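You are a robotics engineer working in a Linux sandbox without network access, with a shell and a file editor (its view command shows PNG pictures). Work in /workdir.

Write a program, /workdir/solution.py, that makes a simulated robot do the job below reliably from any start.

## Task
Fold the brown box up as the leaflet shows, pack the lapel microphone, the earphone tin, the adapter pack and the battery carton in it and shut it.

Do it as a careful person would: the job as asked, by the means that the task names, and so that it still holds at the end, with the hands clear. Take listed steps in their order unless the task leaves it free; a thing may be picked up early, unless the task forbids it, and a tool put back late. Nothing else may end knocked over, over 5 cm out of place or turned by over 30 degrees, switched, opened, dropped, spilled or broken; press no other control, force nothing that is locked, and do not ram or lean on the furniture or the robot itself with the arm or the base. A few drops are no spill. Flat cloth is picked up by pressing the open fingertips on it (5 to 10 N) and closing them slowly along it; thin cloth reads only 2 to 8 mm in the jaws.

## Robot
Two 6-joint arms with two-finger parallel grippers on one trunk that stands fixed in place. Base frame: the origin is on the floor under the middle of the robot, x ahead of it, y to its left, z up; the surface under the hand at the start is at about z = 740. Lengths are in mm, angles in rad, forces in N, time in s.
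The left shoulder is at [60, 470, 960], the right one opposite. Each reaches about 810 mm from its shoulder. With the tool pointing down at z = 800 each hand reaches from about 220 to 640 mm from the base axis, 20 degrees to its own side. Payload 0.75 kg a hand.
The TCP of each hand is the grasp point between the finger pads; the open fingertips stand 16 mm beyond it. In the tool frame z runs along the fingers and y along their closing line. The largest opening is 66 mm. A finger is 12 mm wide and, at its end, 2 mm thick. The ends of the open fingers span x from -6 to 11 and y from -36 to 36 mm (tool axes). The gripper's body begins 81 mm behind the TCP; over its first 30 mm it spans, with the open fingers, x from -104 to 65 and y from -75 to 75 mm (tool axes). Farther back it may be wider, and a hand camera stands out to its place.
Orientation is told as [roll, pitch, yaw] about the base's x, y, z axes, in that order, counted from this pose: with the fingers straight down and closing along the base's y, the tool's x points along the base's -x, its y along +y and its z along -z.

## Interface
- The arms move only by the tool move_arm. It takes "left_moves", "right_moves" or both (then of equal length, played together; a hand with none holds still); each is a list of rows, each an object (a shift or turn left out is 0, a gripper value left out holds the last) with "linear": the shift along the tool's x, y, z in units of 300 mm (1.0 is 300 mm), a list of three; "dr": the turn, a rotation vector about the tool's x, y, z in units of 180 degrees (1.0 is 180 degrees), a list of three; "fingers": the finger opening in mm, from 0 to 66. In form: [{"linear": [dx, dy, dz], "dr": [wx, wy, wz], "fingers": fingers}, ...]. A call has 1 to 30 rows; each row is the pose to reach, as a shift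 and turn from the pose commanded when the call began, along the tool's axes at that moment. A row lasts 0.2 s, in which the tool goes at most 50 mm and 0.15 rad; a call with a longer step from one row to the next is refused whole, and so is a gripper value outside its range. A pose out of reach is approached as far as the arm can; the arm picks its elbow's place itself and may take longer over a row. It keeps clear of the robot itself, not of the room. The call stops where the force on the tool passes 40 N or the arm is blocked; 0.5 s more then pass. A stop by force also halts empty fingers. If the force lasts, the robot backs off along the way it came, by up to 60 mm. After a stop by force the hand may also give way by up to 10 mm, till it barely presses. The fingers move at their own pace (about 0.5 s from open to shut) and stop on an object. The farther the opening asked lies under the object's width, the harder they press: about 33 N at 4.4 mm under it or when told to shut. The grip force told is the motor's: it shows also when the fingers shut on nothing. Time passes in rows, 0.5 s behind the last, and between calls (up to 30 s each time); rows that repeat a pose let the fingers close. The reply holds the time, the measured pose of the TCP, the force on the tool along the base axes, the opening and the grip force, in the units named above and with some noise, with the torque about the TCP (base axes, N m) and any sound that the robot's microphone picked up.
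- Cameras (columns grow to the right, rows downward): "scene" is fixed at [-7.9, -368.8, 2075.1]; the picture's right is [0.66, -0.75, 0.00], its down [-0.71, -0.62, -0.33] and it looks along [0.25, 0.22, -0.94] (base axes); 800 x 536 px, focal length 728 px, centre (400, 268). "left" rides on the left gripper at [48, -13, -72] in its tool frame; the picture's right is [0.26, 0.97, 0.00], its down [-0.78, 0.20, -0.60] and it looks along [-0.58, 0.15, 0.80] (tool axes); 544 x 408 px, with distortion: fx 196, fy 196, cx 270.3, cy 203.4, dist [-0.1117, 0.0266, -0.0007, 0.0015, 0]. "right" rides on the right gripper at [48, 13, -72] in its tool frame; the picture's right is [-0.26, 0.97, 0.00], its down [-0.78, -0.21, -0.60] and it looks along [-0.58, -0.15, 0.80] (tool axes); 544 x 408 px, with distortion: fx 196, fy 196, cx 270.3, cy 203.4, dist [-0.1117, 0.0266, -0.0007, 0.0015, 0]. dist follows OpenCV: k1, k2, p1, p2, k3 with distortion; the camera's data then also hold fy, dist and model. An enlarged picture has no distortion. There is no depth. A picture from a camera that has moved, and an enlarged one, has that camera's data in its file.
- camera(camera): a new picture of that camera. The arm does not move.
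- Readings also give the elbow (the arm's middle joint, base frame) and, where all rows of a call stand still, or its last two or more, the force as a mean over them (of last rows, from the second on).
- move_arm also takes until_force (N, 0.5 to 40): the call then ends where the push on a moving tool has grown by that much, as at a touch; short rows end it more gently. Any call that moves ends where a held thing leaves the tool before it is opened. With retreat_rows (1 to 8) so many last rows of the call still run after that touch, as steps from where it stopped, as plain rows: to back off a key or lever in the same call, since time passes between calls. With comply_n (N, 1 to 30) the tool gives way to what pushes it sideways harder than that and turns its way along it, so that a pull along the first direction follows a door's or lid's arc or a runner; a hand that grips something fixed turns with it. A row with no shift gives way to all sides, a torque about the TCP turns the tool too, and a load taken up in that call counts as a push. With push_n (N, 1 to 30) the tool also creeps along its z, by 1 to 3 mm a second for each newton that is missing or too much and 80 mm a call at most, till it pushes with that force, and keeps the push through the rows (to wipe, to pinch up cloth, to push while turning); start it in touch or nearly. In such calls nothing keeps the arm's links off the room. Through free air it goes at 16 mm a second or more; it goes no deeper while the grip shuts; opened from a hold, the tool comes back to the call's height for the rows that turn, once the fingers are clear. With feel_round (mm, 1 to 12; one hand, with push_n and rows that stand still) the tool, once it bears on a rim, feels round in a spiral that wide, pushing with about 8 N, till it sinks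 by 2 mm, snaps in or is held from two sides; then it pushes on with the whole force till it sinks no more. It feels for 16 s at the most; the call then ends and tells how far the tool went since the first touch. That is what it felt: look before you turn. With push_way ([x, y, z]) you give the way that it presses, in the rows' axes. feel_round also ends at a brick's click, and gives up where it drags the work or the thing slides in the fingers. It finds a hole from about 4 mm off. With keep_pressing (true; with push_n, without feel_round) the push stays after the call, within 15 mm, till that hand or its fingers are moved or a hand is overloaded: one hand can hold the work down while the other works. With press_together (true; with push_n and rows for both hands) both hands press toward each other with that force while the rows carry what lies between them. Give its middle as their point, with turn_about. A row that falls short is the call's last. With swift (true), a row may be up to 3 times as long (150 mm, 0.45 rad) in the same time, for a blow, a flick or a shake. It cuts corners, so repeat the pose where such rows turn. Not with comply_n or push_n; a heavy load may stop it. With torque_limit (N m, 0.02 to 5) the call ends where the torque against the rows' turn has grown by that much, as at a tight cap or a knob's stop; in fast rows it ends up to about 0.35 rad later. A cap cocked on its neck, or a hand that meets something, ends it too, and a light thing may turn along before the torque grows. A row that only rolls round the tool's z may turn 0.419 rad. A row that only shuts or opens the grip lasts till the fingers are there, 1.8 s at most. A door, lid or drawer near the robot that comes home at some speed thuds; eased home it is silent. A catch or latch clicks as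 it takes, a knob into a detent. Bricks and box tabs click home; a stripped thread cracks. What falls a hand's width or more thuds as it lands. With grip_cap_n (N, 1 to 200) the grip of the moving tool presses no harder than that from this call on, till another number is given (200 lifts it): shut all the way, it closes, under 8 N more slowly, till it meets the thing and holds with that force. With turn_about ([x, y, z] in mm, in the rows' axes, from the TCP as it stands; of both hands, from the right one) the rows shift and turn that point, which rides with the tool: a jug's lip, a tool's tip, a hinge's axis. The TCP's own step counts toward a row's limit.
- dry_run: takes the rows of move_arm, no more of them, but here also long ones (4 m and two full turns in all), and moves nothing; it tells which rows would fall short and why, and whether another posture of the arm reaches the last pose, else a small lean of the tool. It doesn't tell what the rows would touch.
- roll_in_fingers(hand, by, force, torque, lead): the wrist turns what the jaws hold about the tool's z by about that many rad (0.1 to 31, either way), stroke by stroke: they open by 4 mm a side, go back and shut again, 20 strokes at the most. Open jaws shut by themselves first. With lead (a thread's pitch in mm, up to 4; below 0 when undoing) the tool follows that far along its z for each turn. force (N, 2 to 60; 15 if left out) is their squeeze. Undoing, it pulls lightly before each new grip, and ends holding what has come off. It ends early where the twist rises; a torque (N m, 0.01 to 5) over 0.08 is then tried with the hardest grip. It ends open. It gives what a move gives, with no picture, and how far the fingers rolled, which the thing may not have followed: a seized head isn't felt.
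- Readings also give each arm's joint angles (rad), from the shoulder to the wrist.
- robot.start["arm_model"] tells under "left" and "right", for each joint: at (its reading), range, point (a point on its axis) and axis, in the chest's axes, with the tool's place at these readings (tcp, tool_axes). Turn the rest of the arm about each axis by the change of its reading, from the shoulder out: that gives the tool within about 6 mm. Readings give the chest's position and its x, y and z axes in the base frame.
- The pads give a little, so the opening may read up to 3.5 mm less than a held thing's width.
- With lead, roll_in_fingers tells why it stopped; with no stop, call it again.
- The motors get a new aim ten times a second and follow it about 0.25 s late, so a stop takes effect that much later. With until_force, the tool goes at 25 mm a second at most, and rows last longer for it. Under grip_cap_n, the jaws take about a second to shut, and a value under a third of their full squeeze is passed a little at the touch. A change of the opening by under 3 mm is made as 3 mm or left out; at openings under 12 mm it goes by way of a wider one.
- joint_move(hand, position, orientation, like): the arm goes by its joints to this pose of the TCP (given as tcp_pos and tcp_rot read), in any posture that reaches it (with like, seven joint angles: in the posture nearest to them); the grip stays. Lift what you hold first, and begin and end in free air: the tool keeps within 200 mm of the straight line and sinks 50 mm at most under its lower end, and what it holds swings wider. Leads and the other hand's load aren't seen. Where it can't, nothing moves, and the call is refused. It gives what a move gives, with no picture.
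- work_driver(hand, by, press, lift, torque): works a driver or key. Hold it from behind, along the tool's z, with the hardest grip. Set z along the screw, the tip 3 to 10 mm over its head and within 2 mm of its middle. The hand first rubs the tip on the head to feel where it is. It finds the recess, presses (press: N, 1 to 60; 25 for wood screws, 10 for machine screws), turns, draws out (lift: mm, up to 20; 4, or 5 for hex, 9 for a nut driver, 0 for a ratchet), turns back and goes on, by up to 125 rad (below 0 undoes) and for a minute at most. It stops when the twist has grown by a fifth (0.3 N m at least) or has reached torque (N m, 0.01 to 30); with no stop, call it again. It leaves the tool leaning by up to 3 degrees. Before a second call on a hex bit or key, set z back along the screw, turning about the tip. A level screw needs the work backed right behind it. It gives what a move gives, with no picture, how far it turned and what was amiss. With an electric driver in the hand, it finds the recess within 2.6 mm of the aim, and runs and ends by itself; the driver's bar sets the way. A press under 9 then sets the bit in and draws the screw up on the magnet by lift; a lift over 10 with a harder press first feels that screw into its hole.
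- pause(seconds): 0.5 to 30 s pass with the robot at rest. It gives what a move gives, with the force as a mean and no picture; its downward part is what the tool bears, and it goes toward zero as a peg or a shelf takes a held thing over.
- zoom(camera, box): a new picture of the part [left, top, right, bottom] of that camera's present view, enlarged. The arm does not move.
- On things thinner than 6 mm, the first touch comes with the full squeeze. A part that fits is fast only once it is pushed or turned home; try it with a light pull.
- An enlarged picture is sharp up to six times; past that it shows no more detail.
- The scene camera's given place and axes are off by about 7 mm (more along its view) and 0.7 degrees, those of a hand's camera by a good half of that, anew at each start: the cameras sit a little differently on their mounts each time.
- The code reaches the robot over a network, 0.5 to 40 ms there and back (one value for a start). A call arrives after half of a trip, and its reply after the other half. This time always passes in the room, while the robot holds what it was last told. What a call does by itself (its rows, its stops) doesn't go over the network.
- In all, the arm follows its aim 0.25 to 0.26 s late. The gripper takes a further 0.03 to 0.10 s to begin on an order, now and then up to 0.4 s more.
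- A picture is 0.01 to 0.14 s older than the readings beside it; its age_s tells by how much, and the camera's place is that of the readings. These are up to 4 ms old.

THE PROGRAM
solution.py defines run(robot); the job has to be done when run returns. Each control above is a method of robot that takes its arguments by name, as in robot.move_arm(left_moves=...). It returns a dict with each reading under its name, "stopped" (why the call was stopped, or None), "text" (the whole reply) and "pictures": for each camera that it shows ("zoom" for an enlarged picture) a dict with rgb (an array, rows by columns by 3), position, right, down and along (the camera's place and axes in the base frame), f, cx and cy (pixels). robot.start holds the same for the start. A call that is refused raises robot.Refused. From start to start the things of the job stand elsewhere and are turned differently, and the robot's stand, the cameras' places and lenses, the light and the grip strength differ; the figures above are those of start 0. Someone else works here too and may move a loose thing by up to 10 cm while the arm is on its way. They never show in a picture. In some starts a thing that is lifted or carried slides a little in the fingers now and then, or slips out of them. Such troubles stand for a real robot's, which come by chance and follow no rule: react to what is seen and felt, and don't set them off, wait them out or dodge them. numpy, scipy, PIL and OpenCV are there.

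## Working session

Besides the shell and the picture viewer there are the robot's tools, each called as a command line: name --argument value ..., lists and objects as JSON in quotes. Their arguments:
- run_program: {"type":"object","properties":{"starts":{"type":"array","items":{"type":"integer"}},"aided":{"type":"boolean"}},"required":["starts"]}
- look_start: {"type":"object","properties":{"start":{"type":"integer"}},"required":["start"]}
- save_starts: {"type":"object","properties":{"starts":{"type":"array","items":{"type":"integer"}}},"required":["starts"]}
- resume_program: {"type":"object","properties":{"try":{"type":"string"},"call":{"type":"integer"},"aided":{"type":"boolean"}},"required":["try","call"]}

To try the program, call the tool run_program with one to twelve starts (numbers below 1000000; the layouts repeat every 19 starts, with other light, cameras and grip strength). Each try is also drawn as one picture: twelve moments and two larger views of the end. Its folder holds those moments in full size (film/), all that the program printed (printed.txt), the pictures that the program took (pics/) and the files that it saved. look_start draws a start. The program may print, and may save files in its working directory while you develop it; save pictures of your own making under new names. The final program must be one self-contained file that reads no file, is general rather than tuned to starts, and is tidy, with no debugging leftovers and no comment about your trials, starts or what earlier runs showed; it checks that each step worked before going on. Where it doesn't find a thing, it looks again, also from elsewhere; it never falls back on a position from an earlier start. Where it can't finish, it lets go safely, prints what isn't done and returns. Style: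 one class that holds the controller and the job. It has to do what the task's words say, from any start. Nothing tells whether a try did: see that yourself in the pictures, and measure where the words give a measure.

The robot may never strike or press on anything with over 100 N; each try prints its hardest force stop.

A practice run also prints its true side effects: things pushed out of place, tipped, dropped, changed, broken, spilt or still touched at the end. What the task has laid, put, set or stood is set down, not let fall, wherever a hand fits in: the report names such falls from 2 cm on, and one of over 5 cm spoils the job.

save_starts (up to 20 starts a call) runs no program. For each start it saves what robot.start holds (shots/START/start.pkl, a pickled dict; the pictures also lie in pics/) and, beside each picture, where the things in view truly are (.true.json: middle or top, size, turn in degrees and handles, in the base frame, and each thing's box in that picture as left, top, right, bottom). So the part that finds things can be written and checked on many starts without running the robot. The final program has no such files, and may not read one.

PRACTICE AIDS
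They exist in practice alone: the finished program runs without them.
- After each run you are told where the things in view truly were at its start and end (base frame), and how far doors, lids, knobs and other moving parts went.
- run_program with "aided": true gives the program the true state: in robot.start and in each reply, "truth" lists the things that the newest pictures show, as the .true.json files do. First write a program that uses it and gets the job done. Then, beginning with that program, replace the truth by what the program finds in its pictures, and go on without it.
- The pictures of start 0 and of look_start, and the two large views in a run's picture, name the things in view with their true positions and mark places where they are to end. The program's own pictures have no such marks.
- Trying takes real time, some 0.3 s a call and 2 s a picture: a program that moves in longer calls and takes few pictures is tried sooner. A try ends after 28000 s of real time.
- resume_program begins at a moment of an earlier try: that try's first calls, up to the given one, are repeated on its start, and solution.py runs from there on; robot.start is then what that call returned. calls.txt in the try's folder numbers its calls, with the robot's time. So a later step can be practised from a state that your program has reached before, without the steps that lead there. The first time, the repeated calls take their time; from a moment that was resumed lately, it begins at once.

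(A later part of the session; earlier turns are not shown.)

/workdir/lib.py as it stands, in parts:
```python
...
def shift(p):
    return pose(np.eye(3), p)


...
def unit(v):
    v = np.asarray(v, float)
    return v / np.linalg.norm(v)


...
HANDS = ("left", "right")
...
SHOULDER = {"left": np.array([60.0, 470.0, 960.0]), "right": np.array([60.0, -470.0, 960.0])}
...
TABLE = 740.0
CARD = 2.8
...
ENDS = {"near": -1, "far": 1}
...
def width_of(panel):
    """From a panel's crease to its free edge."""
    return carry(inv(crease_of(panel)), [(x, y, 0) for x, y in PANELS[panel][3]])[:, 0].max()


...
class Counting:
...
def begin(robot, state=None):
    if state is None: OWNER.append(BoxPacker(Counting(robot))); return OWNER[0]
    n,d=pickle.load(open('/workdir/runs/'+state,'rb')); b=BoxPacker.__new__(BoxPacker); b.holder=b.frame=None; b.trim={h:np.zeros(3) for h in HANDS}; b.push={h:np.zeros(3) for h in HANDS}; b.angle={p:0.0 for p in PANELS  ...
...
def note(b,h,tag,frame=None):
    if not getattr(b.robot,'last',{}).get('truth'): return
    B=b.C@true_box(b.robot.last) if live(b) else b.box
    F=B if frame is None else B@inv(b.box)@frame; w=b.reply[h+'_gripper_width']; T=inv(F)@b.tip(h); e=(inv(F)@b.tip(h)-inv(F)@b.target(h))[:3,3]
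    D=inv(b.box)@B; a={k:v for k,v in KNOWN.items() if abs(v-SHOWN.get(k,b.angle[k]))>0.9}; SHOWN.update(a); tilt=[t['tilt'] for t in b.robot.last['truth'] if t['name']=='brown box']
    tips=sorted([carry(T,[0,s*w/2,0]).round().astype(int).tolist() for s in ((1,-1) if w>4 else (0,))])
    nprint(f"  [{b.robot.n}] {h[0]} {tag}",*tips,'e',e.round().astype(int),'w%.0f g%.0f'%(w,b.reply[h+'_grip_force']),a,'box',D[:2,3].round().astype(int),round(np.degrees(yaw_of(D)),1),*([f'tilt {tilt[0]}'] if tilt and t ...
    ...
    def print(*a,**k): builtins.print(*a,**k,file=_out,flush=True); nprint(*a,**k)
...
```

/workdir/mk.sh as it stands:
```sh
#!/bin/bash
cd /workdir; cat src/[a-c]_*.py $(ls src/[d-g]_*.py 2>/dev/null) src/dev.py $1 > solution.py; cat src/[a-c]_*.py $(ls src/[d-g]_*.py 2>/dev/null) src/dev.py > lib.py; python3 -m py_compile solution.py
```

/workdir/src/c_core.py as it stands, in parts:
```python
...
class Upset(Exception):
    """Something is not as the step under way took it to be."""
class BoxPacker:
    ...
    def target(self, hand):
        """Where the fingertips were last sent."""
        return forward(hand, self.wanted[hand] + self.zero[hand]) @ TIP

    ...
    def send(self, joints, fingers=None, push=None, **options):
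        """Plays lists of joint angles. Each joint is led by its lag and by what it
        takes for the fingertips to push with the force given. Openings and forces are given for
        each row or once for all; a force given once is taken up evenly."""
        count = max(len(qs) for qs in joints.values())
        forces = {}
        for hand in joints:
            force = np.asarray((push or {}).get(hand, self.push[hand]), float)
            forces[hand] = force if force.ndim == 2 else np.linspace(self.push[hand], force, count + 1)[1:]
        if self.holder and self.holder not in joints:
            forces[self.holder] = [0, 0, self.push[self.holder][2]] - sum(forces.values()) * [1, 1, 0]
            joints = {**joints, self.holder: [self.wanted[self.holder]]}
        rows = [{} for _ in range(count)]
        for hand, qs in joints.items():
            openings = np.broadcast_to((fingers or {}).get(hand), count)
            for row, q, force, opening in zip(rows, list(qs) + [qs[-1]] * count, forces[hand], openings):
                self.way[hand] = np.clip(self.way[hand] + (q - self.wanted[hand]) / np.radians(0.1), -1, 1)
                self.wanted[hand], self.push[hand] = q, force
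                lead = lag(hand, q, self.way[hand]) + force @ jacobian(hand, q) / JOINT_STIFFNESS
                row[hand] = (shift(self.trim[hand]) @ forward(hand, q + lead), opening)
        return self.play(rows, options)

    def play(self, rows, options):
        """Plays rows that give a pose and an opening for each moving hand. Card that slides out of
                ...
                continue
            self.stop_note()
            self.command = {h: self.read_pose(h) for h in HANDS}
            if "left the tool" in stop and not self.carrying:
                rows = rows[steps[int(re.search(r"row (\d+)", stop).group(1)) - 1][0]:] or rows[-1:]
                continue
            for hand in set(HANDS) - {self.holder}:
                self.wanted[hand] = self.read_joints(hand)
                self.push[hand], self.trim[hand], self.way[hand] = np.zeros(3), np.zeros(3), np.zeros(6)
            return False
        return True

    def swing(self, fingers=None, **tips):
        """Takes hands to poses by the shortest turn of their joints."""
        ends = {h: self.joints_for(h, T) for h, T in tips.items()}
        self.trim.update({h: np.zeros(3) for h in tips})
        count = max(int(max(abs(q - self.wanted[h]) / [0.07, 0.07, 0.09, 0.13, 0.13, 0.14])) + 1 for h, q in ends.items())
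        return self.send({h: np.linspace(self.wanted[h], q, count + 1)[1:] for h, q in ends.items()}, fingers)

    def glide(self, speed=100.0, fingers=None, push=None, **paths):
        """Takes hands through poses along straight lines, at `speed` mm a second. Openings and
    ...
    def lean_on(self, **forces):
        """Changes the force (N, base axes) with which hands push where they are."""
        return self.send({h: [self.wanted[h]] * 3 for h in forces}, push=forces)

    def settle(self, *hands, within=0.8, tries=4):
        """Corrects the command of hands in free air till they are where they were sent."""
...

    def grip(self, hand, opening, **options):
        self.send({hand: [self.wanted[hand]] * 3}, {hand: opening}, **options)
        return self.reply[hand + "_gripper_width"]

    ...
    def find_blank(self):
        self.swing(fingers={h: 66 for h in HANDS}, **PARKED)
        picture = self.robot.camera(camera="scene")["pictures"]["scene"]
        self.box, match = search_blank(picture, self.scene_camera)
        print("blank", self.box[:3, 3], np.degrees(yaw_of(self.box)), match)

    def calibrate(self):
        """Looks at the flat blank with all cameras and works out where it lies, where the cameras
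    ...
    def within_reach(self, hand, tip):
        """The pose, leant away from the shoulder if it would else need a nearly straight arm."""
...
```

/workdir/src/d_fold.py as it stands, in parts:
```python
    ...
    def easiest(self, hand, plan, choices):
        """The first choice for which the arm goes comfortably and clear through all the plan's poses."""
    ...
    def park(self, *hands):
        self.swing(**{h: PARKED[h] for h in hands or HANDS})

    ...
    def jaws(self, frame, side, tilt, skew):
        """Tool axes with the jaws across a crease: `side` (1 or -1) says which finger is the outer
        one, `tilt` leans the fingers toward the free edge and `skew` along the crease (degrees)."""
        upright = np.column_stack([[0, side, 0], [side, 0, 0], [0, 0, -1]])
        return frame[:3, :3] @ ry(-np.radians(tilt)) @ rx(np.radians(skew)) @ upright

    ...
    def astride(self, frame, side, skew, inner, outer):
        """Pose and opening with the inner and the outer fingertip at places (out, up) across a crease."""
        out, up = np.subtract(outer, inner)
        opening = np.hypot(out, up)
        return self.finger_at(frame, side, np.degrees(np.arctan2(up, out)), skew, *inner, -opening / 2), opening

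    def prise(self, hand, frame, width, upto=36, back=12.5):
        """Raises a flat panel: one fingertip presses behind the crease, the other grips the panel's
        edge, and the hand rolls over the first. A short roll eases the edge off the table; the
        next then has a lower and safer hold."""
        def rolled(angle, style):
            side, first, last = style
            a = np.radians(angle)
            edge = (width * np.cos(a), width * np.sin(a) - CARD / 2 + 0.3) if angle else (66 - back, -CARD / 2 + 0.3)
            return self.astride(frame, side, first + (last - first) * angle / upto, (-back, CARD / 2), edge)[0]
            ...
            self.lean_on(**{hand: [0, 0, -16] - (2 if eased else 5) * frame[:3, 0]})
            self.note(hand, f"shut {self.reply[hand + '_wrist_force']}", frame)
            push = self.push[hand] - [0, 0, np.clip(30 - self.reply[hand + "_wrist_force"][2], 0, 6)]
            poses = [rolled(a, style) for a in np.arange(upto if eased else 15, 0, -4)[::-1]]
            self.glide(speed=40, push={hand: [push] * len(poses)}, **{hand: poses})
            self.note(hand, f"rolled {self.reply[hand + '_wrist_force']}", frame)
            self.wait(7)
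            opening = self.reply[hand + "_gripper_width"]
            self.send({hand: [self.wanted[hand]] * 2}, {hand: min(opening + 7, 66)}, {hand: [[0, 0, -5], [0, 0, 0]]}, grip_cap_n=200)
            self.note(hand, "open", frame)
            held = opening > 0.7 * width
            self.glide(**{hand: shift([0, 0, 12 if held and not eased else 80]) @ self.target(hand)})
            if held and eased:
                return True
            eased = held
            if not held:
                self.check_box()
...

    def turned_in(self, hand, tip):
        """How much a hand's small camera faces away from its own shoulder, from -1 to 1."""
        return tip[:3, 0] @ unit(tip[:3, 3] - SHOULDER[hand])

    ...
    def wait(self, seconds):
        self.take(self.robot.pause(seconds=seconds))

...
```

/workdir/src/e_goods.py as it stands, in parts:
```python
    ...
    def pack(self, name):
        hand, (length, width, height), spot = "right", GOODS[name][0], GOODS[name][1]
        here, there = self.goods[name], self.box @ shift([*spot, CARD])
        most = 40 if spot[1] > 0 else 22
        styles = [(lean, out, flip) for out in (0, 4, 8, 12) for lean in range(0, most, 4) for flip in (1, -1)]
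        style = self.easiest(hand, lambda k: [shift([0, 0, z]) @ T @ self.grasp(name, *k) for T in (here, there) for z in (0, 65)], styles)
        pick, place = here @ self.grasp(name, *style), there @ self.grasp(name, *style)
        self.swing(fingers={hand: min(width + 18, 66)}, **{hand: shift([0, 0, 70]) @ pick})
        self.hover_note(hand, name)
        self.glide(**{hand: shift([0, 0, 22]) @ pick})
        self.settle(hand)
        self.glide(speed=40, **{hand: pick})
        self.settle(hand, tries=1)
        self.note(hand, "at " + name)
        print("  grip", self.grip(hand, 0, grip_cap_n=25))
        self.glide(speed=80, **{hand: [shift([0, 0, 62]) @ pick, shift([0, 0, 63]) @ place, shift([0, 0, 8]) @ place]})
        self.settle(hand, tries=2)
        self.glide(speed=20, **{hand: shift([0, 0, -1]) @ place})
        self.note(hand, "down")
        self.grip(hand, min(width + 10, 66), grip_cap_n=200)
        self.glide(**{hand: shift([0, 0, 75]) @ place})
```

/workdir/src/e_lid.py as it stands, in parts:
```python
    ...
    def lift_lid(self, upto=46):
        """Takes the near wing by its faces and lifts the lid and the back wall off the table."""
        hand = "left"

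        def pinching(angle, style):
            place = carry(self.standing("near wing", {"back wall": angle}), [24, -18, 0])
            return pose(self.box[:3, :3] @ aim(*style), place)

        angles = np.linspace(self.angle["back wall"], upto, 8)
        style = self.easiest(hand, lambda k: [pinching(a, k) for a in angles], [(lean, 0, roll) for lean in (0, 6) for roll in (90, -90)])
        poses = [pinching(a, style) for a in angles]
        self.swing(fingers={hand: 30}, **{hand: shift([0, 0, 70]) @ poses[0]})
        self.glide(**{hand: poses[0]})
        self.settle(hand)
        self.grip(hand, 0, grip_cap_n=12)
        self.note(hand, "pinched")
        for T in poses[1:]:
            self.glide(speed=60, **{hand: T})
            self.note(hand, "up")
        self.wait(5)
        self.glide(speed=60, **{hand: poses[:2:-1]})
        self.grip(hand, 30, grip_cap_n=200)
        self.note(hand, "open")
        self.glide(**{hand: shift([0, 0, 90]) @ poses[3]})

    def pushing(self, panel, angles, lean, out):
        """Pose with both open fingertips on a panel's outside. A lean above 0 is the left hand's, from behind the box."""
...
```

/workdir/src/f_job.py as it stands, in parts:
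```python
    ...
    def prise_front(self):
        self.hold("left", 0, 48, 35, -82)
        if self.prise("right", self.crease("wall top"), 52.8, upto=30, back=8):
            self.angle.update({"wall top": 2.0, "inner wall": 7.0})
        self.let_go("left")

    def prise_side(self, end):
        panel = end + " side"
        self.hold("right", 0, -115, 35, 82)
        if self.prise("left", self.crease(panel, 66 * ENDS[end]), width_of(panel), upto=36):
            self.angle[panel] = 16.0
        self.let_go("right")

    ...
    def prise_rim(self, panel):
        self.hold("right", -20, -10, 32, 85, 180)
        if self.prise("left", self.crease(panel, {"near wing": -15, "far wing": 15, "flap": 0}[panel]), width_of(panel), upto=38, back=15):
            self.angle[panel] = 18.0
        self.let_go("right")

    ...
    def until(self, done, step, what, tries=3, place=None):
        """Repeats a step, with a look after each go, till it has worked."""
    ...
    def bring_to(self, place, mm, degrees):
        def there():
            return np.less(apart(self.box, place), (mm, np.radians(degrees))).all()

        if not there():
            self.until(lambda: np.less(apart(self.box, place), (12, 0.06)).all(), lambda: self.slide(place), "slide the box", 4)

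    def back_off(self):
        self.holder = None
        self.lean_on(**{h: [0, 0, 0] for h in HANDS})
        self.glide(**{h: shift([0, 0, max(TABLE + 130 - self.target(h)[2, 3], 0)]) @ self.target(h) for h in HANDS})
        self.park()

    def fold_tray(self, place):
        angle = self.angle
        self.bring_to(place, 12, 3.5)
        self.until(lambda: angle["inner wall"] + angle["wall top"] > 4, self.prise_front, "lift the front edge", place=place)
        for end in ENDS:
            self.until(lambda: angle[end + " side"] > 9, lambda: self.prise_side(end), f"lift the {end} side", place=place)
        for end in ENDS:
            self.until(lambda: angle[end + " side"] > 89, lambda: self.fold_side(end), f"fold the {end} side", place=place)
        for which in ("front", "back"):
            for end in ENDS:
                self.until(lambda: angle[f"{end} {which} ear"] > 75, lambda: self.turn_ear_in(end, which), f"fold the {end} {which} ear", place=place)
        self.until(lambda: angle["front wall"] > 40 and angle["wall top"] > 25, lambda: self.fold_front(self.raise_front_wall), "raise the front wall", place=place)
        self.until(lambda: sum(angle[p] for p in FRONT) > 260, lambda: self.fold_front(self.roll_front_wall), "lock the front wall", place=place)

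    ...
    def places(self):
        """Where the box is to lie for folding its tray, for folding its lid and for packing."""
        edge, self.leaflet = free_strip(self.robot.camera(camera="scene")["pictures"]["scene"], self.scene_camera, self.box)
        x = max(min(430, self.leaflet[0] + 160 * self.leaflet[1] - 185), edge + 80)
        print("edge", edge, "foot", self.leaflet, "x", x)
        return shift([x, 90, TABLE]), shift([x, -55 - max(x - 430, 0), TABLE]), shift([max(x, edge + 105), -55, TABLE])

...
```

```bash
cd /workdir && cat notes.sh outs.sh; for s in 1 2 4 6; do echo == $s; grep -E "shut \[|rolled|open|STOP|STEP lift|SEE.*lift" runs/052_start$s/notes.txt | cut -c1-230 | head -70; done
```

```text
#!/bin/bash
# notes.sh from to [run] : notes of calls in a range
cd /workdir; d=${3:+runs/$3*}; d=${d:-$(ls -d runs/* | tail -1)}
awk -v a=$1 -v b=$2 '{ if (match($0,/^  \[[0-9]+\]/)) n=substr($0,4,RLENGTH-4)+0; else if ($1=="SEE") n=$2+0; if (n>=a && n<=b) print }' $d/notes.txt | sed 's/  */ /g; s/, /,/g; s/\[ /[/g; s/{} //; s/'"'"'//g' | cut -c1-220
#!/bin/bash
# outs.sh N : short account of the last N runs
cd /workdir; for d in $(ls -d runs/* | tail -${1:-1}); do echo "== $d"; python3 - $d <<'P'
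import sys,re,ast
prev={}; line=''
for l in open(sys.argv[1]+'/out.txt'):
    l=l.rstrip()
    if l.startswith('STEP'): line=l[5:]
    elif l.startswith('SEE'):
        m=re.match(r'SEE (\d+) \S+ (\[.*?\]) (\S+) (\{.*\})',l); A=eval(m.group(4).replace('np.float64',''))
        ch={k:round(v) for k,v in A.items() if abs(v-prev.get(k,0))>1.5}; prev=A
        print(' ',line,'->',re.sub(r'[.\[\]]','',m.group(2)).split(),m.group(3),ch.__repr__().replace("'",'')); line=''
    elif 'easiest' in l:
        if float(l.split()[-1])<-1: print('   ',l.strip())
    elif l.startswith(('GOODS','  grip','left','right','blank','{','SOUND')) or not l: pass
    else: print('   ',l[:220])
P
done | tr -d "'"
== 1
STEP lift the front edge 66
  [80] r shut [6.9, 1.6, 20.3] [-5, 0, 1] [53, 0, -1] e [-1  0  0] w58 g12 {} box [0 0] -0.0
  [81] r rolled [-13.2, -19.5, 29.8] [-6, 0, 3] [51, 0, 13] e [ 1 -6  0] w57 g11 {'wall top': 8.0, 'inner wall': 8.0} box [0 0] 0.0
STOP 83 stopped in row 2 (right hand): the force on the tool passed its limit at 44 N (the readings are from after the stop); the commanded pose is now the measured one ('left', [31, 39, 102, 62, 32, -106], [-2.2, 1.0, 2.6], [2.0,
  [83] r open [-5, 0, 3] [53, 0, 15] e [0 0 0] w59 g0 {'wall top': 1.3, 'inner wall': 0.0} box [1 1] 0.2
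  [94] r shut [-0.3, -2.5, 26.8] [-2, 0, 1] [53, -1, -1] e [0 1 0] w54 g10 {} box [1 1] 0.2
STOP 95 stopped in row 5 (right hand): the force on the tool passed its limit at 40 N (the readings are from after the stop); the commanded pose is now the measured one ('left', [31, 39, 102, 60, 31, -104], [-2.2, 1.8, 3.7], [3.0,
  [95] r rolled [5.1, 5.3, 3.4] [0, 1, 2] [53, -1, 5] e [0 0 0] w53 g5 {'wall top': 4.1, 'inner wall': 4.0} box [1 1] 0.3
  [97] r open [-2, 1, 2] [59, -1, 5] e [0 2 0] w62 g0 {'wall top': 0.9, 'inner wall': 0.9} box [2 3] 0.6
SEE 104 lift_the_front_edge [437.  94.] -2.1 {'wall top': 0.9, 'inner wall': 0.9}
STEP lift the front edge 104
  [121] r shut [-0.8, -5.5, 24.1] [-2, 1, 2] [52, 1, -1] e [0 1 0] w54 g12 {} box [0 0] -0.1
STOP 122 stopped in row 4 (right hand): the force on the tool passed its limit at 40 N (the readings are from after the stop); the commanded pose is now the measured one ('left', [31, 38, 102, 61, 31, -104], [-0.9, 1.0, 2.4], [2.0
  [122] r rolled [7.6, 7.2, 3.6] [-2, 2, 2] [56, 2, 3] e [0 0 0] w58 g0 {} box [1 1] 0.1
  [124] r open [-4, 1, 2] [57, 0, 3] e [ 0 -1  0] w61 g0 {} box [1 1] 0.1
  [135] r shut [-1.6, -4.3, 22.9] [-1, -1, 1] [53, -2, -1] e [0 0 0] w54 g9 {} box [1 1] 0.1
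STOP 136 stopped in row 10 (right hand): the force on the tool passed its limit at 40 N (the readings are from after the stop); the commanded pose is now the measured one ('left', [31, 38, 102, 60, 31, -104], [-2.9, 2.1, 3.4], [2.
  [136] r rolled [4.1, 3.1, 2.7] [0, 0, 3] [51, -2, 12] e [0 0 0] w52 g5 {'wall top': 8.3, 'inner wall': 8.0} box [1 1] 0.2
  [138] r open [-2, 0, 3] [58, -1, 13] e [1 1 0] w61 g0 {'wall top': 0.4, 'inner wall': 0.0} box [2 3] 0.3
SEE 146 lift_the_front_edge [439.  96.] -1.9 {}
STEP lift the front edge 146
  [162] r shut [-5.7, -10.4, 26.1] [2, -1, 2] [53, -2, -1] e [ 3 -1  0] w51 g13 {} box [0 0] 0.1
STOP 163 stopped in row 3 (right hand): the force on the tool passed its limit at 40 N (the readings are from after the stop); the commanded pose is now the measured one ('left', [30, 38, 102, 60, 31, -104], [0.6, -0.8, 0.7], [2.0
  [163] r rolled [4.8, 7.7, 2.2] [1, -1, 2] [58, -2, 1] e [0 0 0] w57 g0 {'inner wall': 1.2} box [2 2] 0.3
  [165] r open [-1, -2, 2] [57, -3, 0] e [-2 -1 -1] w58 g0 {} box [2 2] 0.3
  [176] r shut [1.1, -1.6, 24.6] [2, -3, 2] [53, -4, -1] e [ 1 -1  0] w51 g10 {} box [2 2] 0.3
STOP 177 stopped in row 5 (right hand): the force on the tool passed its limit at 40 N (the readings are from after the stop); the commanded pose is now the measured one ('left', [30, 38, 102, 61, 31, -105], [-2.0, 2.2, 2.4], [2.0
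  [177] r rolled [1.6, 0.2, 4.0] [3, -3, 2] [52, -4, 4] e [0 0 0] w49 g6 {'wall top': 2.4, 'inner wall': 4.4} box [2 2] 0.3
  [179] r open [0, -2, 2] [59, -3, 4] e [1 2 0] w58 g0 {'wall top': 1.0, 'inner wall': 0.8} box [2 3] 0.5
SEE 186 lift_the_front_edge [441.  99.] -1.4 {'wall top': 1.0, 'inner wall': 0.8}
== 2
STEP lift the front edge 53
  [69] r shut [-1.8, -6.6, 24.3] [-5, -3, 0] [53, -3, -3] e [-1 -2 -1] w58 g12 {} box [0 0] 0.0
STOP 70 stopped in row 4 (right hand): the force on the tool passed its limit at 40 N (the readings are from after the stop); the commanded pose is now the measured one ('left', [32, 38, 104, 65, 27, -103], [-2.7, 2.1, 2.0], [-0.0
  [70] r rolled [5.5, 5.1, 2.1] [-5, -2, 1] [56, -2, 4] e [0 0 0] w60 g0 {'wall top': 1.3} box [1 1] 0.1
  [72] r open [-7, -3, 1] [58, -4, 4] e [-1 -1  0] w65 g0 {} box [1 1] 0.2
  [80] r shut [-5.1, -5.8, 20.9] [-2, -2, 0] [53, -3, -3] e [ 0 -1 -1] w55 g10 {} box [1 1] 0.1
  [81] r rolled [-13.4, -18.2, 31.9] [-3, -2, 3] [46, -2, 24] e [ 3 -6 -2] w54 g9 {'wall top': 14.8, 'inner wall': 17.1} box [1 1] 0.2
  [83] r open [-9, 3, 4] [46, 2, 29] e [ 0 -1  1] w60 g0 {'wall top': 1.0, 'inner wall': 4.7} box [1 1] 0.3
SEE 90 lift_the_front_edge [438.  85.] 1.9 {'wall top': 1.0, 'inner wall': 4.7}
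STEP lift the near side 90
  [105] l shut [-5.2, -0.3, 25.7] [-4, -1, 0] [49, -2, -2] e [ 2 -1 -1] w52 g11 {} box [0 0] 0.1
  [106] l rolled [-12.5, 7.0, 25.4] [-4, -1, 0] [47, -2, 8] e [ 5 -2 -2] w52 g12 {'near side': 12.7} box [0 0] 0.1
  [108] l open [-10, 0, 2] [49, 0, 11] e [2 0 0] w59 g0 {'near side': 0.1} box [0 0] -0.1
  [115] l shut [-2.3, -1.2, 25.1] [-3, 0, 0] [49, -1, -2] e [ 3  0 -1] w52 g10 {} box [0 0] 0.2
  [116] l rolled [-10.8, 7.6, 26.4] [-3, -1, 1] [42, -2, 23] e [ 6 -1 -3] w50 g10 {'near side': 31.1} box [-1  0] 0.2
  [118] l open [-4, 0, 1] [46, 0, 26] e [ 8  0 -1] w56 g0 {'near side': 13.6} box [0 0] 0.1
SEE 125 lift_the_near_side [438.  86.] 2.1 {'wall top': 0.9, 'inner wall': 4.8, 'near side': 13.6}
STEP lift the far side 125
  [141] l shut [0.3, 3.2, 22.7] [-12, -5, 0] [48, -5, -2] e [-2  1 -2] w60 g13 {} box [0 0] -0.1
  [142] l rolled [15.2, -6.5, 17.4] [-12, -5, 1] [47, -5, 10] e [-2  2 -2] w60 g12 {'far side': 14.6} box [-2  0] 0.8
  [144] l open [-13, -5, 1] [52, -6, 13] e [-1  2  0] w66 g0 {'far side': 0.1} box [-2  0] 1.2
  [155] l shut [2.7, -1.8, 22.2] [-7, -8, 0] [49, -9, -2] e [-3 -1 -2] w56 g10 {} box [-2  0] 1.2
  [156] l rolled [-3.8, 0.9, 18.8] [-8, -9, 1] [13, -10, 11] e [-17   1  -9] w24 g0 {'far side': 1.8} box [-4  0] 2.1
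  [158] l open [9, -5, 10] [15, -5, 12] e [-5  4 -4] w6 g0 {} box [-2  0] 1.4
  [169] l shut [14.5, -5.9, 16.6] [4, -8, 0] [48, -9, -1] e [ 3  0 -1] w44 g13 {'far side': 3.5} box [-2  0] 1.1
  [170] l rolled [15.5, -7.5, 12.4] [3, -9, 1] [47, -9, 8] e [-1  4 -3] w44 g12 {'far side': 13.6} box [-6  0] 3.5
  [172] l open [2, -9, 3] [52, -13, 11] e [-1  3  0] w51 g0 {'far side': 2.2} box [-7  0] 4.0
  [183] l shut [-10.8, 6.4, 21.6] [-1, -12, 0] [49, -15, -2] e [-6  0 -2] w50 g10 {} box [-6  0] 3.5
  [184] l rolled [-0.9, -2.3, 10.3] [2, -12, 1] e [-20   1 -14] w0 g13 {} box [-6  0] 3.5
  [186] l open [15, -11, 12] [21, -12, 15] e [-4  1 -2] w6 g0 {} box [-6  0] 3.5
SEE 193 lift_the_far_side [433.  86.] 5.7 {'wall top': 0.8, 'inner wall': 4.9, 'near side': 13.5, 'far side': 2.3}
STEP lift the far side 193
  [208] l shut [-5.7, 7.6, 22.5] [-13, 0, -1] [48, 1, -4] e [-3  0 -2] w61 g13 {} box [0 0] -0.1
  [209] l rolled [14.9, -5.8, 15.4] [-13, 1, 0] [47, 1, 10] e [-2  2 -2] w60 g12 {'far side': 17.3} box [-1  0] 0.5
  [211] l open [-13, 1, 0] [52, 0, 12] e [-1  2 -1] w66 g0 {'far side': 4.2} box [-2  0] 1.1
  [222] l shut [2.7, -0.4, 26.1] [-10, -2, -1] [49, -3, -3] e [-4  0 -2] w59 g9 {} box [-2  0] 1.0
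  [223] l rolled [11.6, -5.5, 14.1] [-6, -3, 1] [40, -4, 24] e [-1  0 -2] w52 g7 {'far side': 38.3} box [-3  0] 1.6
  [225] l open [0, -1, 1] [47, -4, 26] e [ 0  4 -1] w53 g0 {'far side': 14.8} box [-6  0] 3.2
SEE 233 lift_the_far_side [427.  85.] 8.9 {'wall top': 0.8, 'inner wall': 4.9, 'near side': 13.5, 'far side': 14.8}
  [482] r shut [-8, 7, 10] [0, 7, 10] e [-1  2  4] w8 g28 {'wall top': 71.0, 'inner wall': 109.2} box [0 0] -0.2
  [487] r open [-22, 9, 4] [26, 9, 14] e [4 5 5] w49 g0 {'front wall': 89.5, 'inner wall': 99.0} box [1 1] -0.0
STEP lift the near wing 524
  [537] l shut [-8.9, 5.2, 25.2] [-9, 0, 1] [41, -1, -1] e [0 0 0] w49 g12 {} box [0 1] 0.6
  [538] l rolled [-16.5, 10.2, 29.7] [-9, 0, 1] [39, -1, 8] e [ 5  0 -1] w49 g12 {'near wing': 13.9} box [0 1] 0.5
STOP 540 stopped in row 2 (left hand): the force on the tool passed its limit at 46 N (the readings are from after the stop); the commanded pose is now the measured one ('left', [44, 31, 107, 9, 48, -51], [-2.5, 1.3, 5.9], [-111.0
  [540] l open [-9, 0, 2] [46, -1, 10] e [0 0 0] w55 g0 {'near wing': 0.4} box [0 0] 0.1
  [551] l shut [-0.6, -2.3, 25.7] [-14, 0, 1] [40, -1, -1] e [-1  0  0] w54 g10 {} box [0 1] 0.9
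  [552] l rolled [-11.4, 6.6, 27.1] [-15, 0, 2] [32, -1, 24] e [4 0 0] w51 g10 {'near wing': 38.5} box [0 1] 0.9
  [554] l open [-14, 0, 2] [36, -1, 27] e [6 0 2] w57 g0 {'near wing': 18.3} box [0 1] 0.8
SEE 561 lift_the_near_wing [430. -52.] 0.2 {'front wall': 89.5, 'wall top': 80.2, 'inner wall': 98.9, 'near side': 90.1, 'near front ear': 89.6, 'near back ear': 86.0, 'near wing': 18.3, 'far side': 90.1, 'far front ear': 89.6, 'f
STEP lift the far wing 561
  [576] l shut [-0.6, 4.3, 24.5] [-14, 0, -1] [40, -1, -4] e [-4  0 -2] w54 g12 {} box [0 0] -0.1
  [577] l rolled [15.3, -6.1, 15.2] [-14, -1, 0] [39, -1, 7] e [-2  1 -2] w54 g12 {'far wing': 14.5} box [1 1] 0.7
  [579] l open [-15, 0, 1] [45, -2, 10] e [-1  2  0] w60 g0 {'far wing': 0.1} box [1 1] 1.0
  [590] l shut [-6.5, 3.3, 23.8] [-11, -2, -1] [41, -3, -4] e [-4 -1 -2] w52 g9 {} box [1 1] 0.6
  [591] l rolled [-1.5, -0.5, 17.4] [-11, -3, 0] [7, -3, 8] e [-14   1  -8] w20 g0 {} box [1 1] 1.1
  [593] l open [2, 0, 8] [8, 0, 10] e [-5  3 -4] w6 g0 {} box [1 1] 0.7
  [605] l shut [3.1, -0.3, 25.1] [-12, -2, -1] [40, -2, -3] e [-4  0 -2] w53 g12 {} box [2 1] 0.4
  [606] l rolled [14.7, -5.5, 14.2] [-12, -2, 0] [40, -3, 7] e [-3  2 -2] w52 g12 {'far wing': 14.3} box [2 2] 1.5
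  [608] l open [-13, -2, 2] [46, -4, 10] e [-2  2  1] w59 g0 {'far wing': 1.7} box [2 2] 1.9
  [619] l shut [-0.4, 0.8, 17.8] [-3, -5, -1] [41, -6, -3] e [-2 -1 -2] w44 g10 {} box [2 2] 1.3
  [620] l rolled [6.1, -1.9, 9.1] [1, -5, 1] [36, -6, 17] e [-4  5 -4] w38 g10 {'far wing': 28.1} box [1 4] 3.5
  [622] l open [1, -7, 3] [42, -10, 23] e [-2  2  0] w46 g0 {'far wing': 11.3} box [1 4] 3.6
SEE 629 lift_the_far_wing [430. -48.] 3.7 {'front wall': 89.5, 'wall top': 80.3, 'inner wall': 98.8, 'near side': 90.1, 'near front ear': 89.6, 'near back ear': 85.9, 'near wing': 18.2, 'far side': 90.1, 'far front ear': 89.6, 'fa
STEP lift the flap 629
  [645] l shut [0.8, 4.7, 20.1] [-9, 3, 0] [41, 2, -2] e [-2  3 -2] w50 g12 {} box [0 0] 0.1
  [646] l rolled [-9.3, 11.2, 24.9] [-9, 3, 0] [39, 2, 7] e [ 2  3 -2] w49 g12 {'flap': 14.1} box [0 0] 0.1
  [648] l open [-13, 1, 2] [42, 0, 10] e [2 0 0] w56 g0 {'flap': 0.2} box [1 0] 0.0
  [659] l shut [2.0, -1.3, 22.5] [-12, 1, 0] [41, 1, -3] e [-3  1 -2] w53 g9 {} box [1 0] 0.0
  [660] l rolled [-7.7, 8.0, 27.8] [-12, 1, 0] [33, 1, 21] e [ 2  1 -2] w50 g10 {'flap': 36.8} box [1 0] 0.0
== 4
STEP lift the front edge 53
  [69] r shut [7.3, 3.9, 18.4] [-7, -1, 0] [53, -2, -2] e [-2 -1 -1] w60 g14 {} box [0 0] 0.1
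STOP 70 stopped in row 5 (right hand): the force on the tool passed its limit at 40 N (the readings are from after the stop); the commanded pose is now the measured one ('left', [33, 39, 102, 56, 32, -105], [-1.1, 1.4, 1.5], [2.0,
  [70] r rolled [8.1, 7.6, 3.6] [-6, -1, 1] [53, -1, 5] e [0 0 0] w59 g0 {'wall top': 1.4} box [1 0] 0.1
  [72] r open [-8, -2, 2] [57, -4, 6] e [ 0 -1  0] w66 g0 {} box [1 1] 0.2
  [83] r shut [-1.0, -2.5, 23.0] [1, -3, 1] [53, -4, -2] e [ 1 -1 -1] w52 g11 {} box [1 1] 0.2
STOP 84 stopped in row 6 (right hand): the force on the tool passed its limit at 40 N (the readings are from after the stop); the commanded pose is now the measured one ('left', [33, 39, 102, 56, 31, -105], [-0.8, 1.1, 3.0], [3.0,
  [84] r rolled [6.5, 7.0, 5.4] [-1, -2, 1] [60, -2, 6] e [0 0 0] w61 g0 {} box [2 2] 0.3
  [86] r open [-1, -2, 1] [59, -4, 5] e [-1  0  0] w60 g0 {} box [3 3] 0.4
SEE 93 lift_the_front_edge [443.  91.] 0.7 {}
STEP lift the front edge 93
  [108] r shut [-10.7, -14.7, 26.8] [2, 0, 1] [53, -1, -2] e [ 4  0 -1] w51 g12 {'wall top': 0.0} box [ 1 -1] -0.1
STOP 109 stopped in row 3 (right hand): the force on the tool passed its limit at 40 N (the readings are from after the stop); the commanded pose is now the measured one ('left', [32, 39, 102, 55, 31, -104], [-0.9, 1.3, 3.6], [1.0
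  [109] r rolled [6.2, 6.2, -0.9] [3, -1, 1] [58, -2, 0] e [0 0 0] w55 g0 {} box [3 0] 0.3
  [111] r open [0, -2, 1] [58, -3, -1] e [-2 -1  0] w58 g0 {} box [3 0] 0.3
  [120] r shut [-7.3, -8.1, 20.2] [-2, -2, 1] [53, -3, -2] e [ 0  1 -1] w55 g10 {} box [3 0] 0.3
  [121] r rolled [-8.0, -13.9, 30.4] [-3, -2, 4] [46, -2, 25] e [ 3 -4 -2] w53 g12 {'wall top': 14.6, 'inner wall': 15.5} box [3 0] 0.3
  [123] r open [-7, 1, 5] [48, 0, 29] e [ 2 -1  1] w60 g0 {'wall top': 1.1, 'inner wall': 2.6} box [3 1] 0.3
SEE 130 lift_the_front_edge [446.  92.] 1.1 {'wall top': 1.1, 'inner wall': 2.6}
STEP lift the front edge 130
  [144] r shut [-1.8, -6.6, 20.1] [-4, 0, 1] [53, -1, -2] e [ 1  0 -1] w57 g14 {'wall top': 0.2} box [ 1 -1] -0.1
STOP 145 stopped in row 8 (right hand): the force on the tool passed its limit at 40 N (the readings are from after the stop); the commanded pose is now the measured one ('left', [32, 39, 102, 55, 32, -104], [-2.5, 1.5, 5.0], [2.0
  [145] r rolled [1.5, 1.9, -1.8] [-3, -1, 3] [55, -1, 13] e [0 0 0] w59 g0 {'inner wall': 3.8} box [2 0] 0.3
  [147] r open [-4, -2, 3] [58, -3, 13] e [-1  0 -1] w63 g0 {} box [3 2] 0.3
  [158] r shut [-8.6, -9.8, 24.0] [7, -3, 0] [53, -4, -2] e [ 3  1 -1] w46 g11 {} box [3 2] 0.4
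STOP 159 stopped in row 4 (right hand): the force on the tool passed its limit at 40 N (the readings are from after the stop); the commanded pose is now the measured one ('left', [32, 39, 102, 55, 31, -103], [-1.3, 1.4, 3.6], [3.0
  [159] r rolled [5.0, 5.3, -0.6] [5, -2, 2] [56, -3, 2] e [0 0 0] w52 g2 {} box [4 2] 0.5
  [161] r open [4, -3, 1] [59, -4, 2] e [ 0 -1  0] w55 g0 {} box [4 3] 0.5
SEE 168 lift_the_front_edge [451.  95.] 1.6 {'inner wall': 4.2}
STEP lift the near side 168
  [183] l shut [-5.0, 0.2, 25.0] [-8, 0, 1] [48, -1, -2] e [ 0 -1 -1] w56 g14 {} box [0 1] 0.3
  [184] l rolled [-13.7, 7.6, 26.1] [-8, 0, 1] [47, -1, 10] e [ 3 -1 -1] w55 g12 {'near side': 13.8} box [0 1] 0.3
  [186] l open [-7, 0, 1] [52, 0, 11] e [5 0 0] w61 g0 {'near side': 0.1} box [0 0] 0.0
  [197] l shut [-3.2, 2.8, 21.4] [-10, 2, 1] [48, 2, -2] e [-1  2 -1] w58 g10 {} box [0 1] 0.2
  [198] l rolled [-10.8, 5.9, 28.8] [-11, 3, 2] [39, 2, 27] e [1 2 0] w56 g12 {'near side': 35.2} box [0 1] 0.2
  [200] l open [-10, 3, 2] [44, 2, 29] e [4 2 1] w61 g0 {'near side': 16.0} box [0 0] 0.1
SEE 207 lift_the_near_side [451.  96.] 1.7 {'inner wall': 4.2, 'near side': 16.0}
STEP lift the far side 207
  [222] l shut [-4.0, 3.3, 23.0] [-10, -5, 4] [50, -4, 2] e [0 1 1] w60 g13 {} box [1 0] -0.1
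  [223] l rolled [18.1, -6.6, 17.2] [-10, -4, 4] [48, -4, 14] e [1 2 1] w59 g15 {'far side': 14.7} box [0 0] 0.5
  [225] l open [-12, -5, 5] [53, -7, 17] e [1 3 2] w66 g0 {'far side': 0.1} box [-1  1] 1.3
  [235] l shut [7.9, -1.9, 24.5] [-5, -9, 4] [50, -9, 2] e [ 2 -2  1] w55 g11 {} box [0 1] 0.7
  [236] l rolled [13.1, -4.3, 11.4] [1, -7, 5] [42, -8, 26] e [ 2  4 -1] w46 g8 {'far side': 29.8} box [-4  1] 2.9
  [238] l open [-1, -10, 5] [45, -13, 29] e [0 2 0] w52 g0 {'far side': 9.0} box [-6  0] 3.7
SEE 245 lift_the_far_side [445.  96.] 5.3 {'inner wall': 4.1, 'near side': 15.9, 'far side': 9.0}
STEP lift the far side 245
  [257] l shut [2.0, 2.5, 23.6] [-11, -5, 3] [49, -5, 0] e [0 0 0] w60 g12 {} box [1 0] -0.2
  [258] l rolled [16.0, -6.5, 15.8] [-11, -5, 3] [47, -5, 13] e [1 1 0] w58 g11 {'far side': 23.9} box [0 0] 0.3
  [260] l open [0, -5, 3] [52, -8, 12] e [1 5 0] w54 g0 {'far side': 12.2} box [-4 -1] 3.1
  [271] l shut [-3.0, 3.0, 24.2] [-3, -10, 3] [48, -12, 0] e [-2 -1  0] w52 g11 {} box [-2 -1] 2.3
  [272] l rolled [11.6, -5.4, 12.1] [1, -9, 4] [41, -11, 24] e [-1  2 -1] w45 g11 {'far side': 42.4} box [-5 -1] 3.5
  [274] l open [0, -12, 4] [46, -15, 27] e [-1  0  0] w52 g0 {'far side': 20.1} box [-7 -1] 4.3
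SEE 281 lift_the_far_side [438.  95.] 9.5 {'inner wall': 4.1, 'near side': 15.9, 'far side': 20.1}
  [531] r shut [-8, 5, 9] [0, 5, 9] e [0 0 3] w8 g25 {'wall top': 70.6} box [1 0] -0.1
  [536] r open [-24, 9, 3] [24, 9, 13] e [3 7 4] w49 g0 {'inner wall': 98.7} box [2 1] 0.4
STEP lift the near wing 578
  [594] l shut [-7.3, 3.4, 14.9] [-14, 3, 1] [40, 2, -2] e [-3  3  0] w53 g12 {} box [0 0] 0.4
  [595] l rolled [-13.6, 6.6, 25.2] [-13, 3, 1] [39, 2, 9] e [2 3 0] w53 g15 {'near wing': 14.9} box [0 0] 0.4
  [597] l open [-14, 3, 1] [44, 3, 10] e [4 3 0] w59 g0 {'near wing': 2.0} box [0 0] 0.2
  [605] l shut [2.3, -3.2, 20.6] [-13, -1, 1] [40, -1, -2] e [-1 -1 -1] w53 g11 {} box [-1  1] 0.6
  [606] l rolled [-10.6, 8.3, 28.4] [-13, 0, 2] [32, -1, 23] e [4 0 0] w50 g10 {'near wing': 39.7} box [-1  1] 0.6
STOP 608 stopped in row 1 (left hand): the force on the tool passed its limit at 44 N (the readings are from after the stop); the commanded pose is now the measured one ('left', [41, 40, 92, 10, 72, -60], [-2.2, 2.6, 5.4], [-107.0
  [608] l open [-13, 0, 2] [38, -1, 27] e [0 0 0] w56 g0 {'near wing': 19.2} box [-1  1] 0.5
SEE 615 lift_the_near_wing [431. -56.] 0.8 {'front wall': 89.5, 'wall top': 80.4, 'inner wall': 98.7, 'near side': 90.1, 'near front ear': 89.6, 'near back ear': 86.4, 'near wing': 19.2, 'far side': 90.1, 'far front ear': 89.6, 'f
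STEP lift the far wing 615
  [630] l shut [4.0, 1.8, 23.7] [-11, -3, 1] [42, -3, -1] e [-1 -3  0] w53 g12 {} box [0 0] -0.2
  [631] l rolled [15.6, -6.6, 14.4] [-12, -3, 2] [40, -3, 9] e [-1 -1  0] w52 g12 {'far wing': 14.3} box [1 0] 0.7
  [633] l open [-11, -3, 3] [48, -4, 12] e [1 0 2] w59 g0 {'far wing': 0.0} box [0 1] 1.4
  [644] l shut [-3.7, 4.0, 27.1] [-8, -2, 2] [41, -3, -1] e [-4 -1  0] w50 g12 {} box [1 0] 0.8
  [645] l rolled [-1.7, 0.4, 10.0] [-2, -3, 2] e [-15   1 -11] w0 g0 {'far wing': 11.7} box [1 1] 1.4
== 6
STEP lift the front edge 64
  [79] r shut [-1.0, -5.6, 20.9] [-4, 1, 1] [53, 0, -2] e [-1  1 -1] w57 g13 {} box [0 0] -0.0
  [80] r rolled [-9.2, -13.6, 32.4] [-5, 1, 2] [50, 1, 12] e [ 1 -5 -1] w56 g13 {'wall top': 7.7, 'inner wall': 8.0} box [0 0] -0.0
STOP 82 stopped in row 1 (right hand): the force on the tool passed its limit at 44 N (the readings are from after the stop); the commanded pose is now the measured one ('left', [31, 39, 102, 63, 31, -105], [-2.4, 2.8, 3.2], [-0.0
  [82] r open [-4, 1, 3] [53, 1, 14] e [0 0 0] w58 g0 {'wall top': 1.3, 'inner wall': 0.0} box [0 0] 0.0
  [93] r shut [2.3, -0.3, 25.8] [-1, -1, 1] [52, -2, -2] e [ 1 -1 -1] w53 g11 {} box [0 0] 0.0
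STOP 94 stopped in row 5 (right hand): the force on the tool passed its limit at 40 N (the readings are from after the stop); the commanded pose is now the measured one ('left', [31, 39, 102, 62, 31, -104], [-2.2, 2.6, 3.1], [0.0,
  [94] r rolled [5.1, 5.1, 6.0] [-3, 0, 1] [59, 0, 3] e [0 0 0] w62 g0 {'inner wall': 1.0} box [1 1] 0.1
  [96] r open [-3, -1, 1] [57, -2, 3] e [-2 -1  0] w59 g0 {} box [1 1] 0.2
SEE 103 lift_the_front_edge [433.  93.] -1.7 {'wall top': 0.8, 'inner wall': 0.8}
STEP lift the front edge 103
  [116] r shut [-4.4, -10.5, 23.0] [0, 0, 1] [52, -1, -2] e [ 1 -1 -1] w52 g13 {} box [0 0] -0.1
STOP 117 stopped in row 3 (right hand): the force on the tool passed its limit at 40 N (the readings are from after the stop); the commanded pose is now the measured one ('left', [30, 39, 102, 62, 31, -104], [-2.2, 1.7, 0.6], [1.0
  [117] r rolled [7.2, 7.6, 2.0] [0, 1, 1] [53, 0, 1] e [0 0 0] w53 g0 {} box [1 1] -0.1
  [119] r open [-2, 1, 1] [57, 0, 1] e [0 0 0] w59 g0 {} box [1 1] -0.0
  [128] r shut [-1.3, -3.4, 23.6] [2, -1, 1] [52, -1, -2] e [ 1  0 -1] w51 g11 {} box [1 1] -0.0
STOP 129 stopped in row 5 (right hand): the force on the tool passed its limit at 40 N (the readings are from after the stop); the commanded pose is now the measured one ('left', [30, 38, 102, 62, 31, -104], [-2.5, 3.8, 5.7], [2.0
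  [129] r rolled [5.8, 3.3, 5.8] [4, 5, 2] [56, 4, 3] e [0 0 0] w52 g0 {'wall top': 0.2} box [2 2] -0.1
  [131] r open [3, 4, 1] [60, 3, 3] e [ 0 -1  0] w57 g0 {} box [2 3] -0.1
SEE 138 lift_the_front_edge [435.  96.] -1.9 {}
STEP lift the front edge 138
  [154] r shut [0.3, -3.7, 25.4] [1, -1, 1] [52, -1, -2] e [ 2  0 -1] w51 g14 {} box [1 0] 0.1
STOP 155 stopped in row 5 (right hand): the force on the tool passed its limit at 40 N (the readings are from after the stop); the commanded pose is now the measured one ('left', [30, 39, 102, 62, 31, -104], [-1.2, 1.5, 1.0], [1.0
  [155] r rolled [4.2, 2.1, 6.3] [4, 5, 2] [55, 4, 5] e [0 0 0] w52 g0 {} box [1 0] 0.1
  [157] r open [1, 2, 2] [57, 2, 5] e [ 0 -2  0] w57 g0 {} box [1 0] 0.1
  [168] r shut [1.3, -1.6, 21.5] [0, 0, 1] [52, 0, -2] e [ 1  2 -1] w53 g11 {} box [1 0] 0.1
  [169] r rolled [-11.1, -19.4, 31.1] [-2, 0, 3] [46, 0, 23] e [ 4 -4 -2] w52 g10 {'wall top': 14.1, 'inner wall': 14.7} box [1 0] 0.1
  [171] r open [-6, 15, 25] [48, 13, 48] e [ 2 12 21] w58 g0 {'wall top': 0.8, 'inner wall': -0.5} box [2 1] 0.1
SEE 179 lift_the_front_edge [437.  97.] -1.9 {'wall top': 0.8}
```

```bash
cd /workdir && grep -h "^STOP" runs/04[5-9]*/out.txt runs/05*/out.txt | cut -c1-110 | sed 's/the force on the tool passed its limit//; s/(the readings.*//' | awk '{$2=""; print}' | sed 's/row [0-9]*//; s/at [0-9]* N//' | sort | uniq -c; for d in runs/04[6-8]* runs/052_start[24]; do echo $d $(awk '/^STEP/{s=$0} /^STOP/{print s";"}' $d/out.txt | sed 's/STEP //'); done
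python3 - <<'P'
import re
s=open('/workdir/src/d_fold.py').read()
a=s.index('    def prise(self'); b=s.index('    def turned_in')
new='''    def prise(self, hand, frame, width, upto=34, back=12.5, inward=5):
        """Raises a flat panel: one fingertip presses behind the crease, the other grips the panel's
        edge, and the hand rolls over the first. Tells whether the edge stayed in the jaws."""
        def rolled(angle, style):
            side, first, last = style
            a = np.radians(angle)
            edge = (width * np.cos(a), width * np.sin(a) - CARD / 2 + 0.3) if angle else (66 - back, -CARD / 2 + 0.3)
            return self.astride(frame, side, first + (last - first) * angle / upto, (-back, CARD / 2), edge)[0]

        skews = range(-40, 41, 10)
        styles = sorted(((side, a, b) for side in (1, -1) for a in skews for b in skews),
                        key=lambda k: 2 * abs(k[1]) + abs(k[1] - k[2]) + 8 * self.turned_in(hand, rolled(0, (k[0], 0, 0))))
        style = self.easiest(hand, lambda k: [shift([0, 0, 70]) @ rolled(0, k)] + [rolled(a, k) for a in np.linspace(0, upto, 6)], styles)
        start, poses = rolled(0, style), [rolled(a, style) for a in np.arange(upto, 0, -4)[::-1]]
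        toward_shoulder = frame[:2, 0] @ unit(start[:2, 3] - SHOULDER[hand][:2]) > 0.3     # such a roll takes weight off the fingertip
        self.swing(fingers={hand: 66}, **{hand: shift([0, 0, 70]) @ start})
        for squeeze in (14, 16, 18):
            self.glide(**{hand: shift([0, 0, 9]) @ start})
            self.glide(speed=15, **{hand: shift([0, 0, 3]) @ start})
            self.settle(hand)
            self.glide(speed=15, **{hand: start})
            self.lean_on(**{hand: [0, 0, -12]})
            self.grip(hand, 0, squeeze)
            self.lean_on(**{hand: [0, 0, -16] - inward * frame[:3, 0]})
            self.note(hand, f"shut {self.reply[hand + '_wrist_force']}", frame)
            self.glide(speed=30, push={hand: [self.push[hand] - [0, 0, 8 * toward_shoulder]] * len(poses)}, **{hand: poses})
            self.note(hand, f"rolled {self.reply[hand + '_wrist_force']}", frame)
            self.wait(7)
            opening = self.reply[hand + "_gripper_width"]
            self.send({hand: [self.wanted[hand]] * 2}, {hand: min(opening + 7, 66)}, {hand: [[0, 0, -5], [0, 0, 0]]})
            self.note(hand, "open", frame)
            self.glide(**{hand: shift([0, 0, 80]) @ self.target(hand)})
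            self.grip(hand, 66)
            if opening > 0.7 * width:
                return True
            self.check_box()
        return False

'''
s=s[:a]+new+s[b:]
open('/workdir/src/d_fold.py','w').write(s)
s=open('/workdir/src/c_core.py').read()
s=s.replace('''    def grip(self, hand, opening, **options):
        self.send({hand: [self.wanted[hand]] * 3}, {hand: opening}, **options)
''','''    def grip(self, hand, opening, force=200):
        """Opens or shuts the jaws; they press with `force` N at the most till the next grip."""
        self.send({hand: [self.wanted[hand]] * 3}, {hand: opening}, grip_cap_n=force)
''')
s=s.replace('''                self.push[hand], self.trim[hand], self.way[hand] = np.zeros(3), np.zeros(3), np.zeros(6)
            return False
        return True
''','''                self.push[hand], self.trim[hand], self.way[hand] = np.zeros(3), np.zeros(3), np.zeros(6)
            raise Upset(stop)
''')
s=s.replace("return self.play(rows, options)","self.play(rows, options)").replace("return self.send(","self.send(")
open('/workdir/src/c_core.py','w').write(s)
s=open('/workdir/src/e_goods.py').read()
s=s.replace("grip_cap_n=25","25").replace(", grip_cap_n=200","")
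open('/workdir/src/e_goods.py','w').write(s)
s=open('/workdir/src/e_lid.py').read()
s=s.replace("self.grip(hand, 0, grip_cap_n=12)","self.grip(hand, 0, 12)").replace("self.grip(hand, 30, grip_cap_n=200)","self.grip(hand, 30, 12)").replace('''        self.glide(**{hand: shift([0, 0, 90]) @ poses[3]})
''','''        self.glide(**{hand: shift([0, 0, 90]) @ poses[3]})
        self.grip(hand, 66)
''')
open('/workdir/src/e_lid.py','w').write(s)
s=open('/workdir/src/f_job.py').read()
s=s.replace("52.8, upto=30, back=8)","52.8, upto=32, back=8, inward=0)").replace("width_of(panel), upto=36)","width_of(panel))").replace("upto=38, back=15","upto=36, back=15")
a=s.index('    def back_off'); b=s.index('    def fold_tray')
s=s[:a]+'''    def back_off(self):
        """Lets go of whatever the jaws have, lifts the hands straight up, the holding one last, and parks them."""
        for hand in sorted(HANDS, key=lambda h: h == self.holder):
            if hand == self.holder:
                self.holder = None
            for _ in range(3):
                try:
                    opening = self.reply[hand + "_gripper_width"]
                    self.send({hand: [self.wanted[hand]] * 3}, {hand: min(opening + 12, 66) if opening > 1 else 0}, {hand: [0, 0, 0]})
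                    self.glide(speed=60, **{hand: self.within_reach(hand, shift([0, 0, max(TABLE + 130 - self.target(hand)[2, 3], 0)]) @ self.target(hand))})
                    self.park(hand)
                    self.grip(hand, 66)
                    break
                except Upset:
                    continue

'''+s[b:]
open('/workdir/src/f_job.py','w').write(s)
P
grep -n "grip_cap_n" src/*.py; cat > e17.py <<'P'
def run(b):
    b=begin(b)
    try:
        b.find_blank(); b.calibrate(); b.see("flat"); first, second, last = b.places(); angle=b.angle
        b.bring_to(first, 12, 3.5)
        b.until(lambda: angle["inner wall"] + angle["wall top"] > 4, b.prise_front, "lift the front edge", place=first)
        for end in ENDS:
            b.until(lambda: angle[end + " side"] > 9, lambda: b.prise_side(end), f"lift the {end} side", place=first)
        b.bring_to(second, 12, 3.5)
        for panel in ("near wing", "far wing", "flap"):
            b.until(lambda: angle[panel] > 9, lambda: b.prise_rim(panel), f"lift the {panel}", place=second)
    except GiveUp as e:
        print('GIVEUP',e,b.robot.n); b.back_off()
P
./mk.sh e17.py && python3 mockall.py 430 650 2>&1 | tail -5
```

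```text
      4 STOP  stopped in  (left hand): 
     27 STOP  stopped in  (right hand): 
runs/046_start14
runs/047_start0 lift the front edge 85; fold the far wing 525; fold the far wing 555; shut the lid 800;
runs/047_start12 lift the front edge 71; lift the far wing 486; fold the far wing 557; shut the lid 830; shut the lid 871;
runs/048_start1
runs/048_start2
runs/048_start3
runs/048_start5
runs/052_start2 lift the front edge 53; lift the near wing 524;
runs/052_start4 lift the front edge 53; lift the front edge 53; lift the front edge 93; lift the front edge 130; lift the front edge 130; lift the near wing 578; lift the flap 680;
src/c_core.py:188:        self.send({hand: [self.wanted[hand]] * 3}, {hand: opening}, grip_cap_n=force)
fold near wing  {'right lim': (7.5, 334)}
fold flap  {'right lim': (7.5, 353)}
lift lid  {}
back wall  {}
shut  {'l flap/cam': (3.3, 396), 'r lid/cam': (5.2, 420), 'r flap/cam': (5.5, 420)}
```

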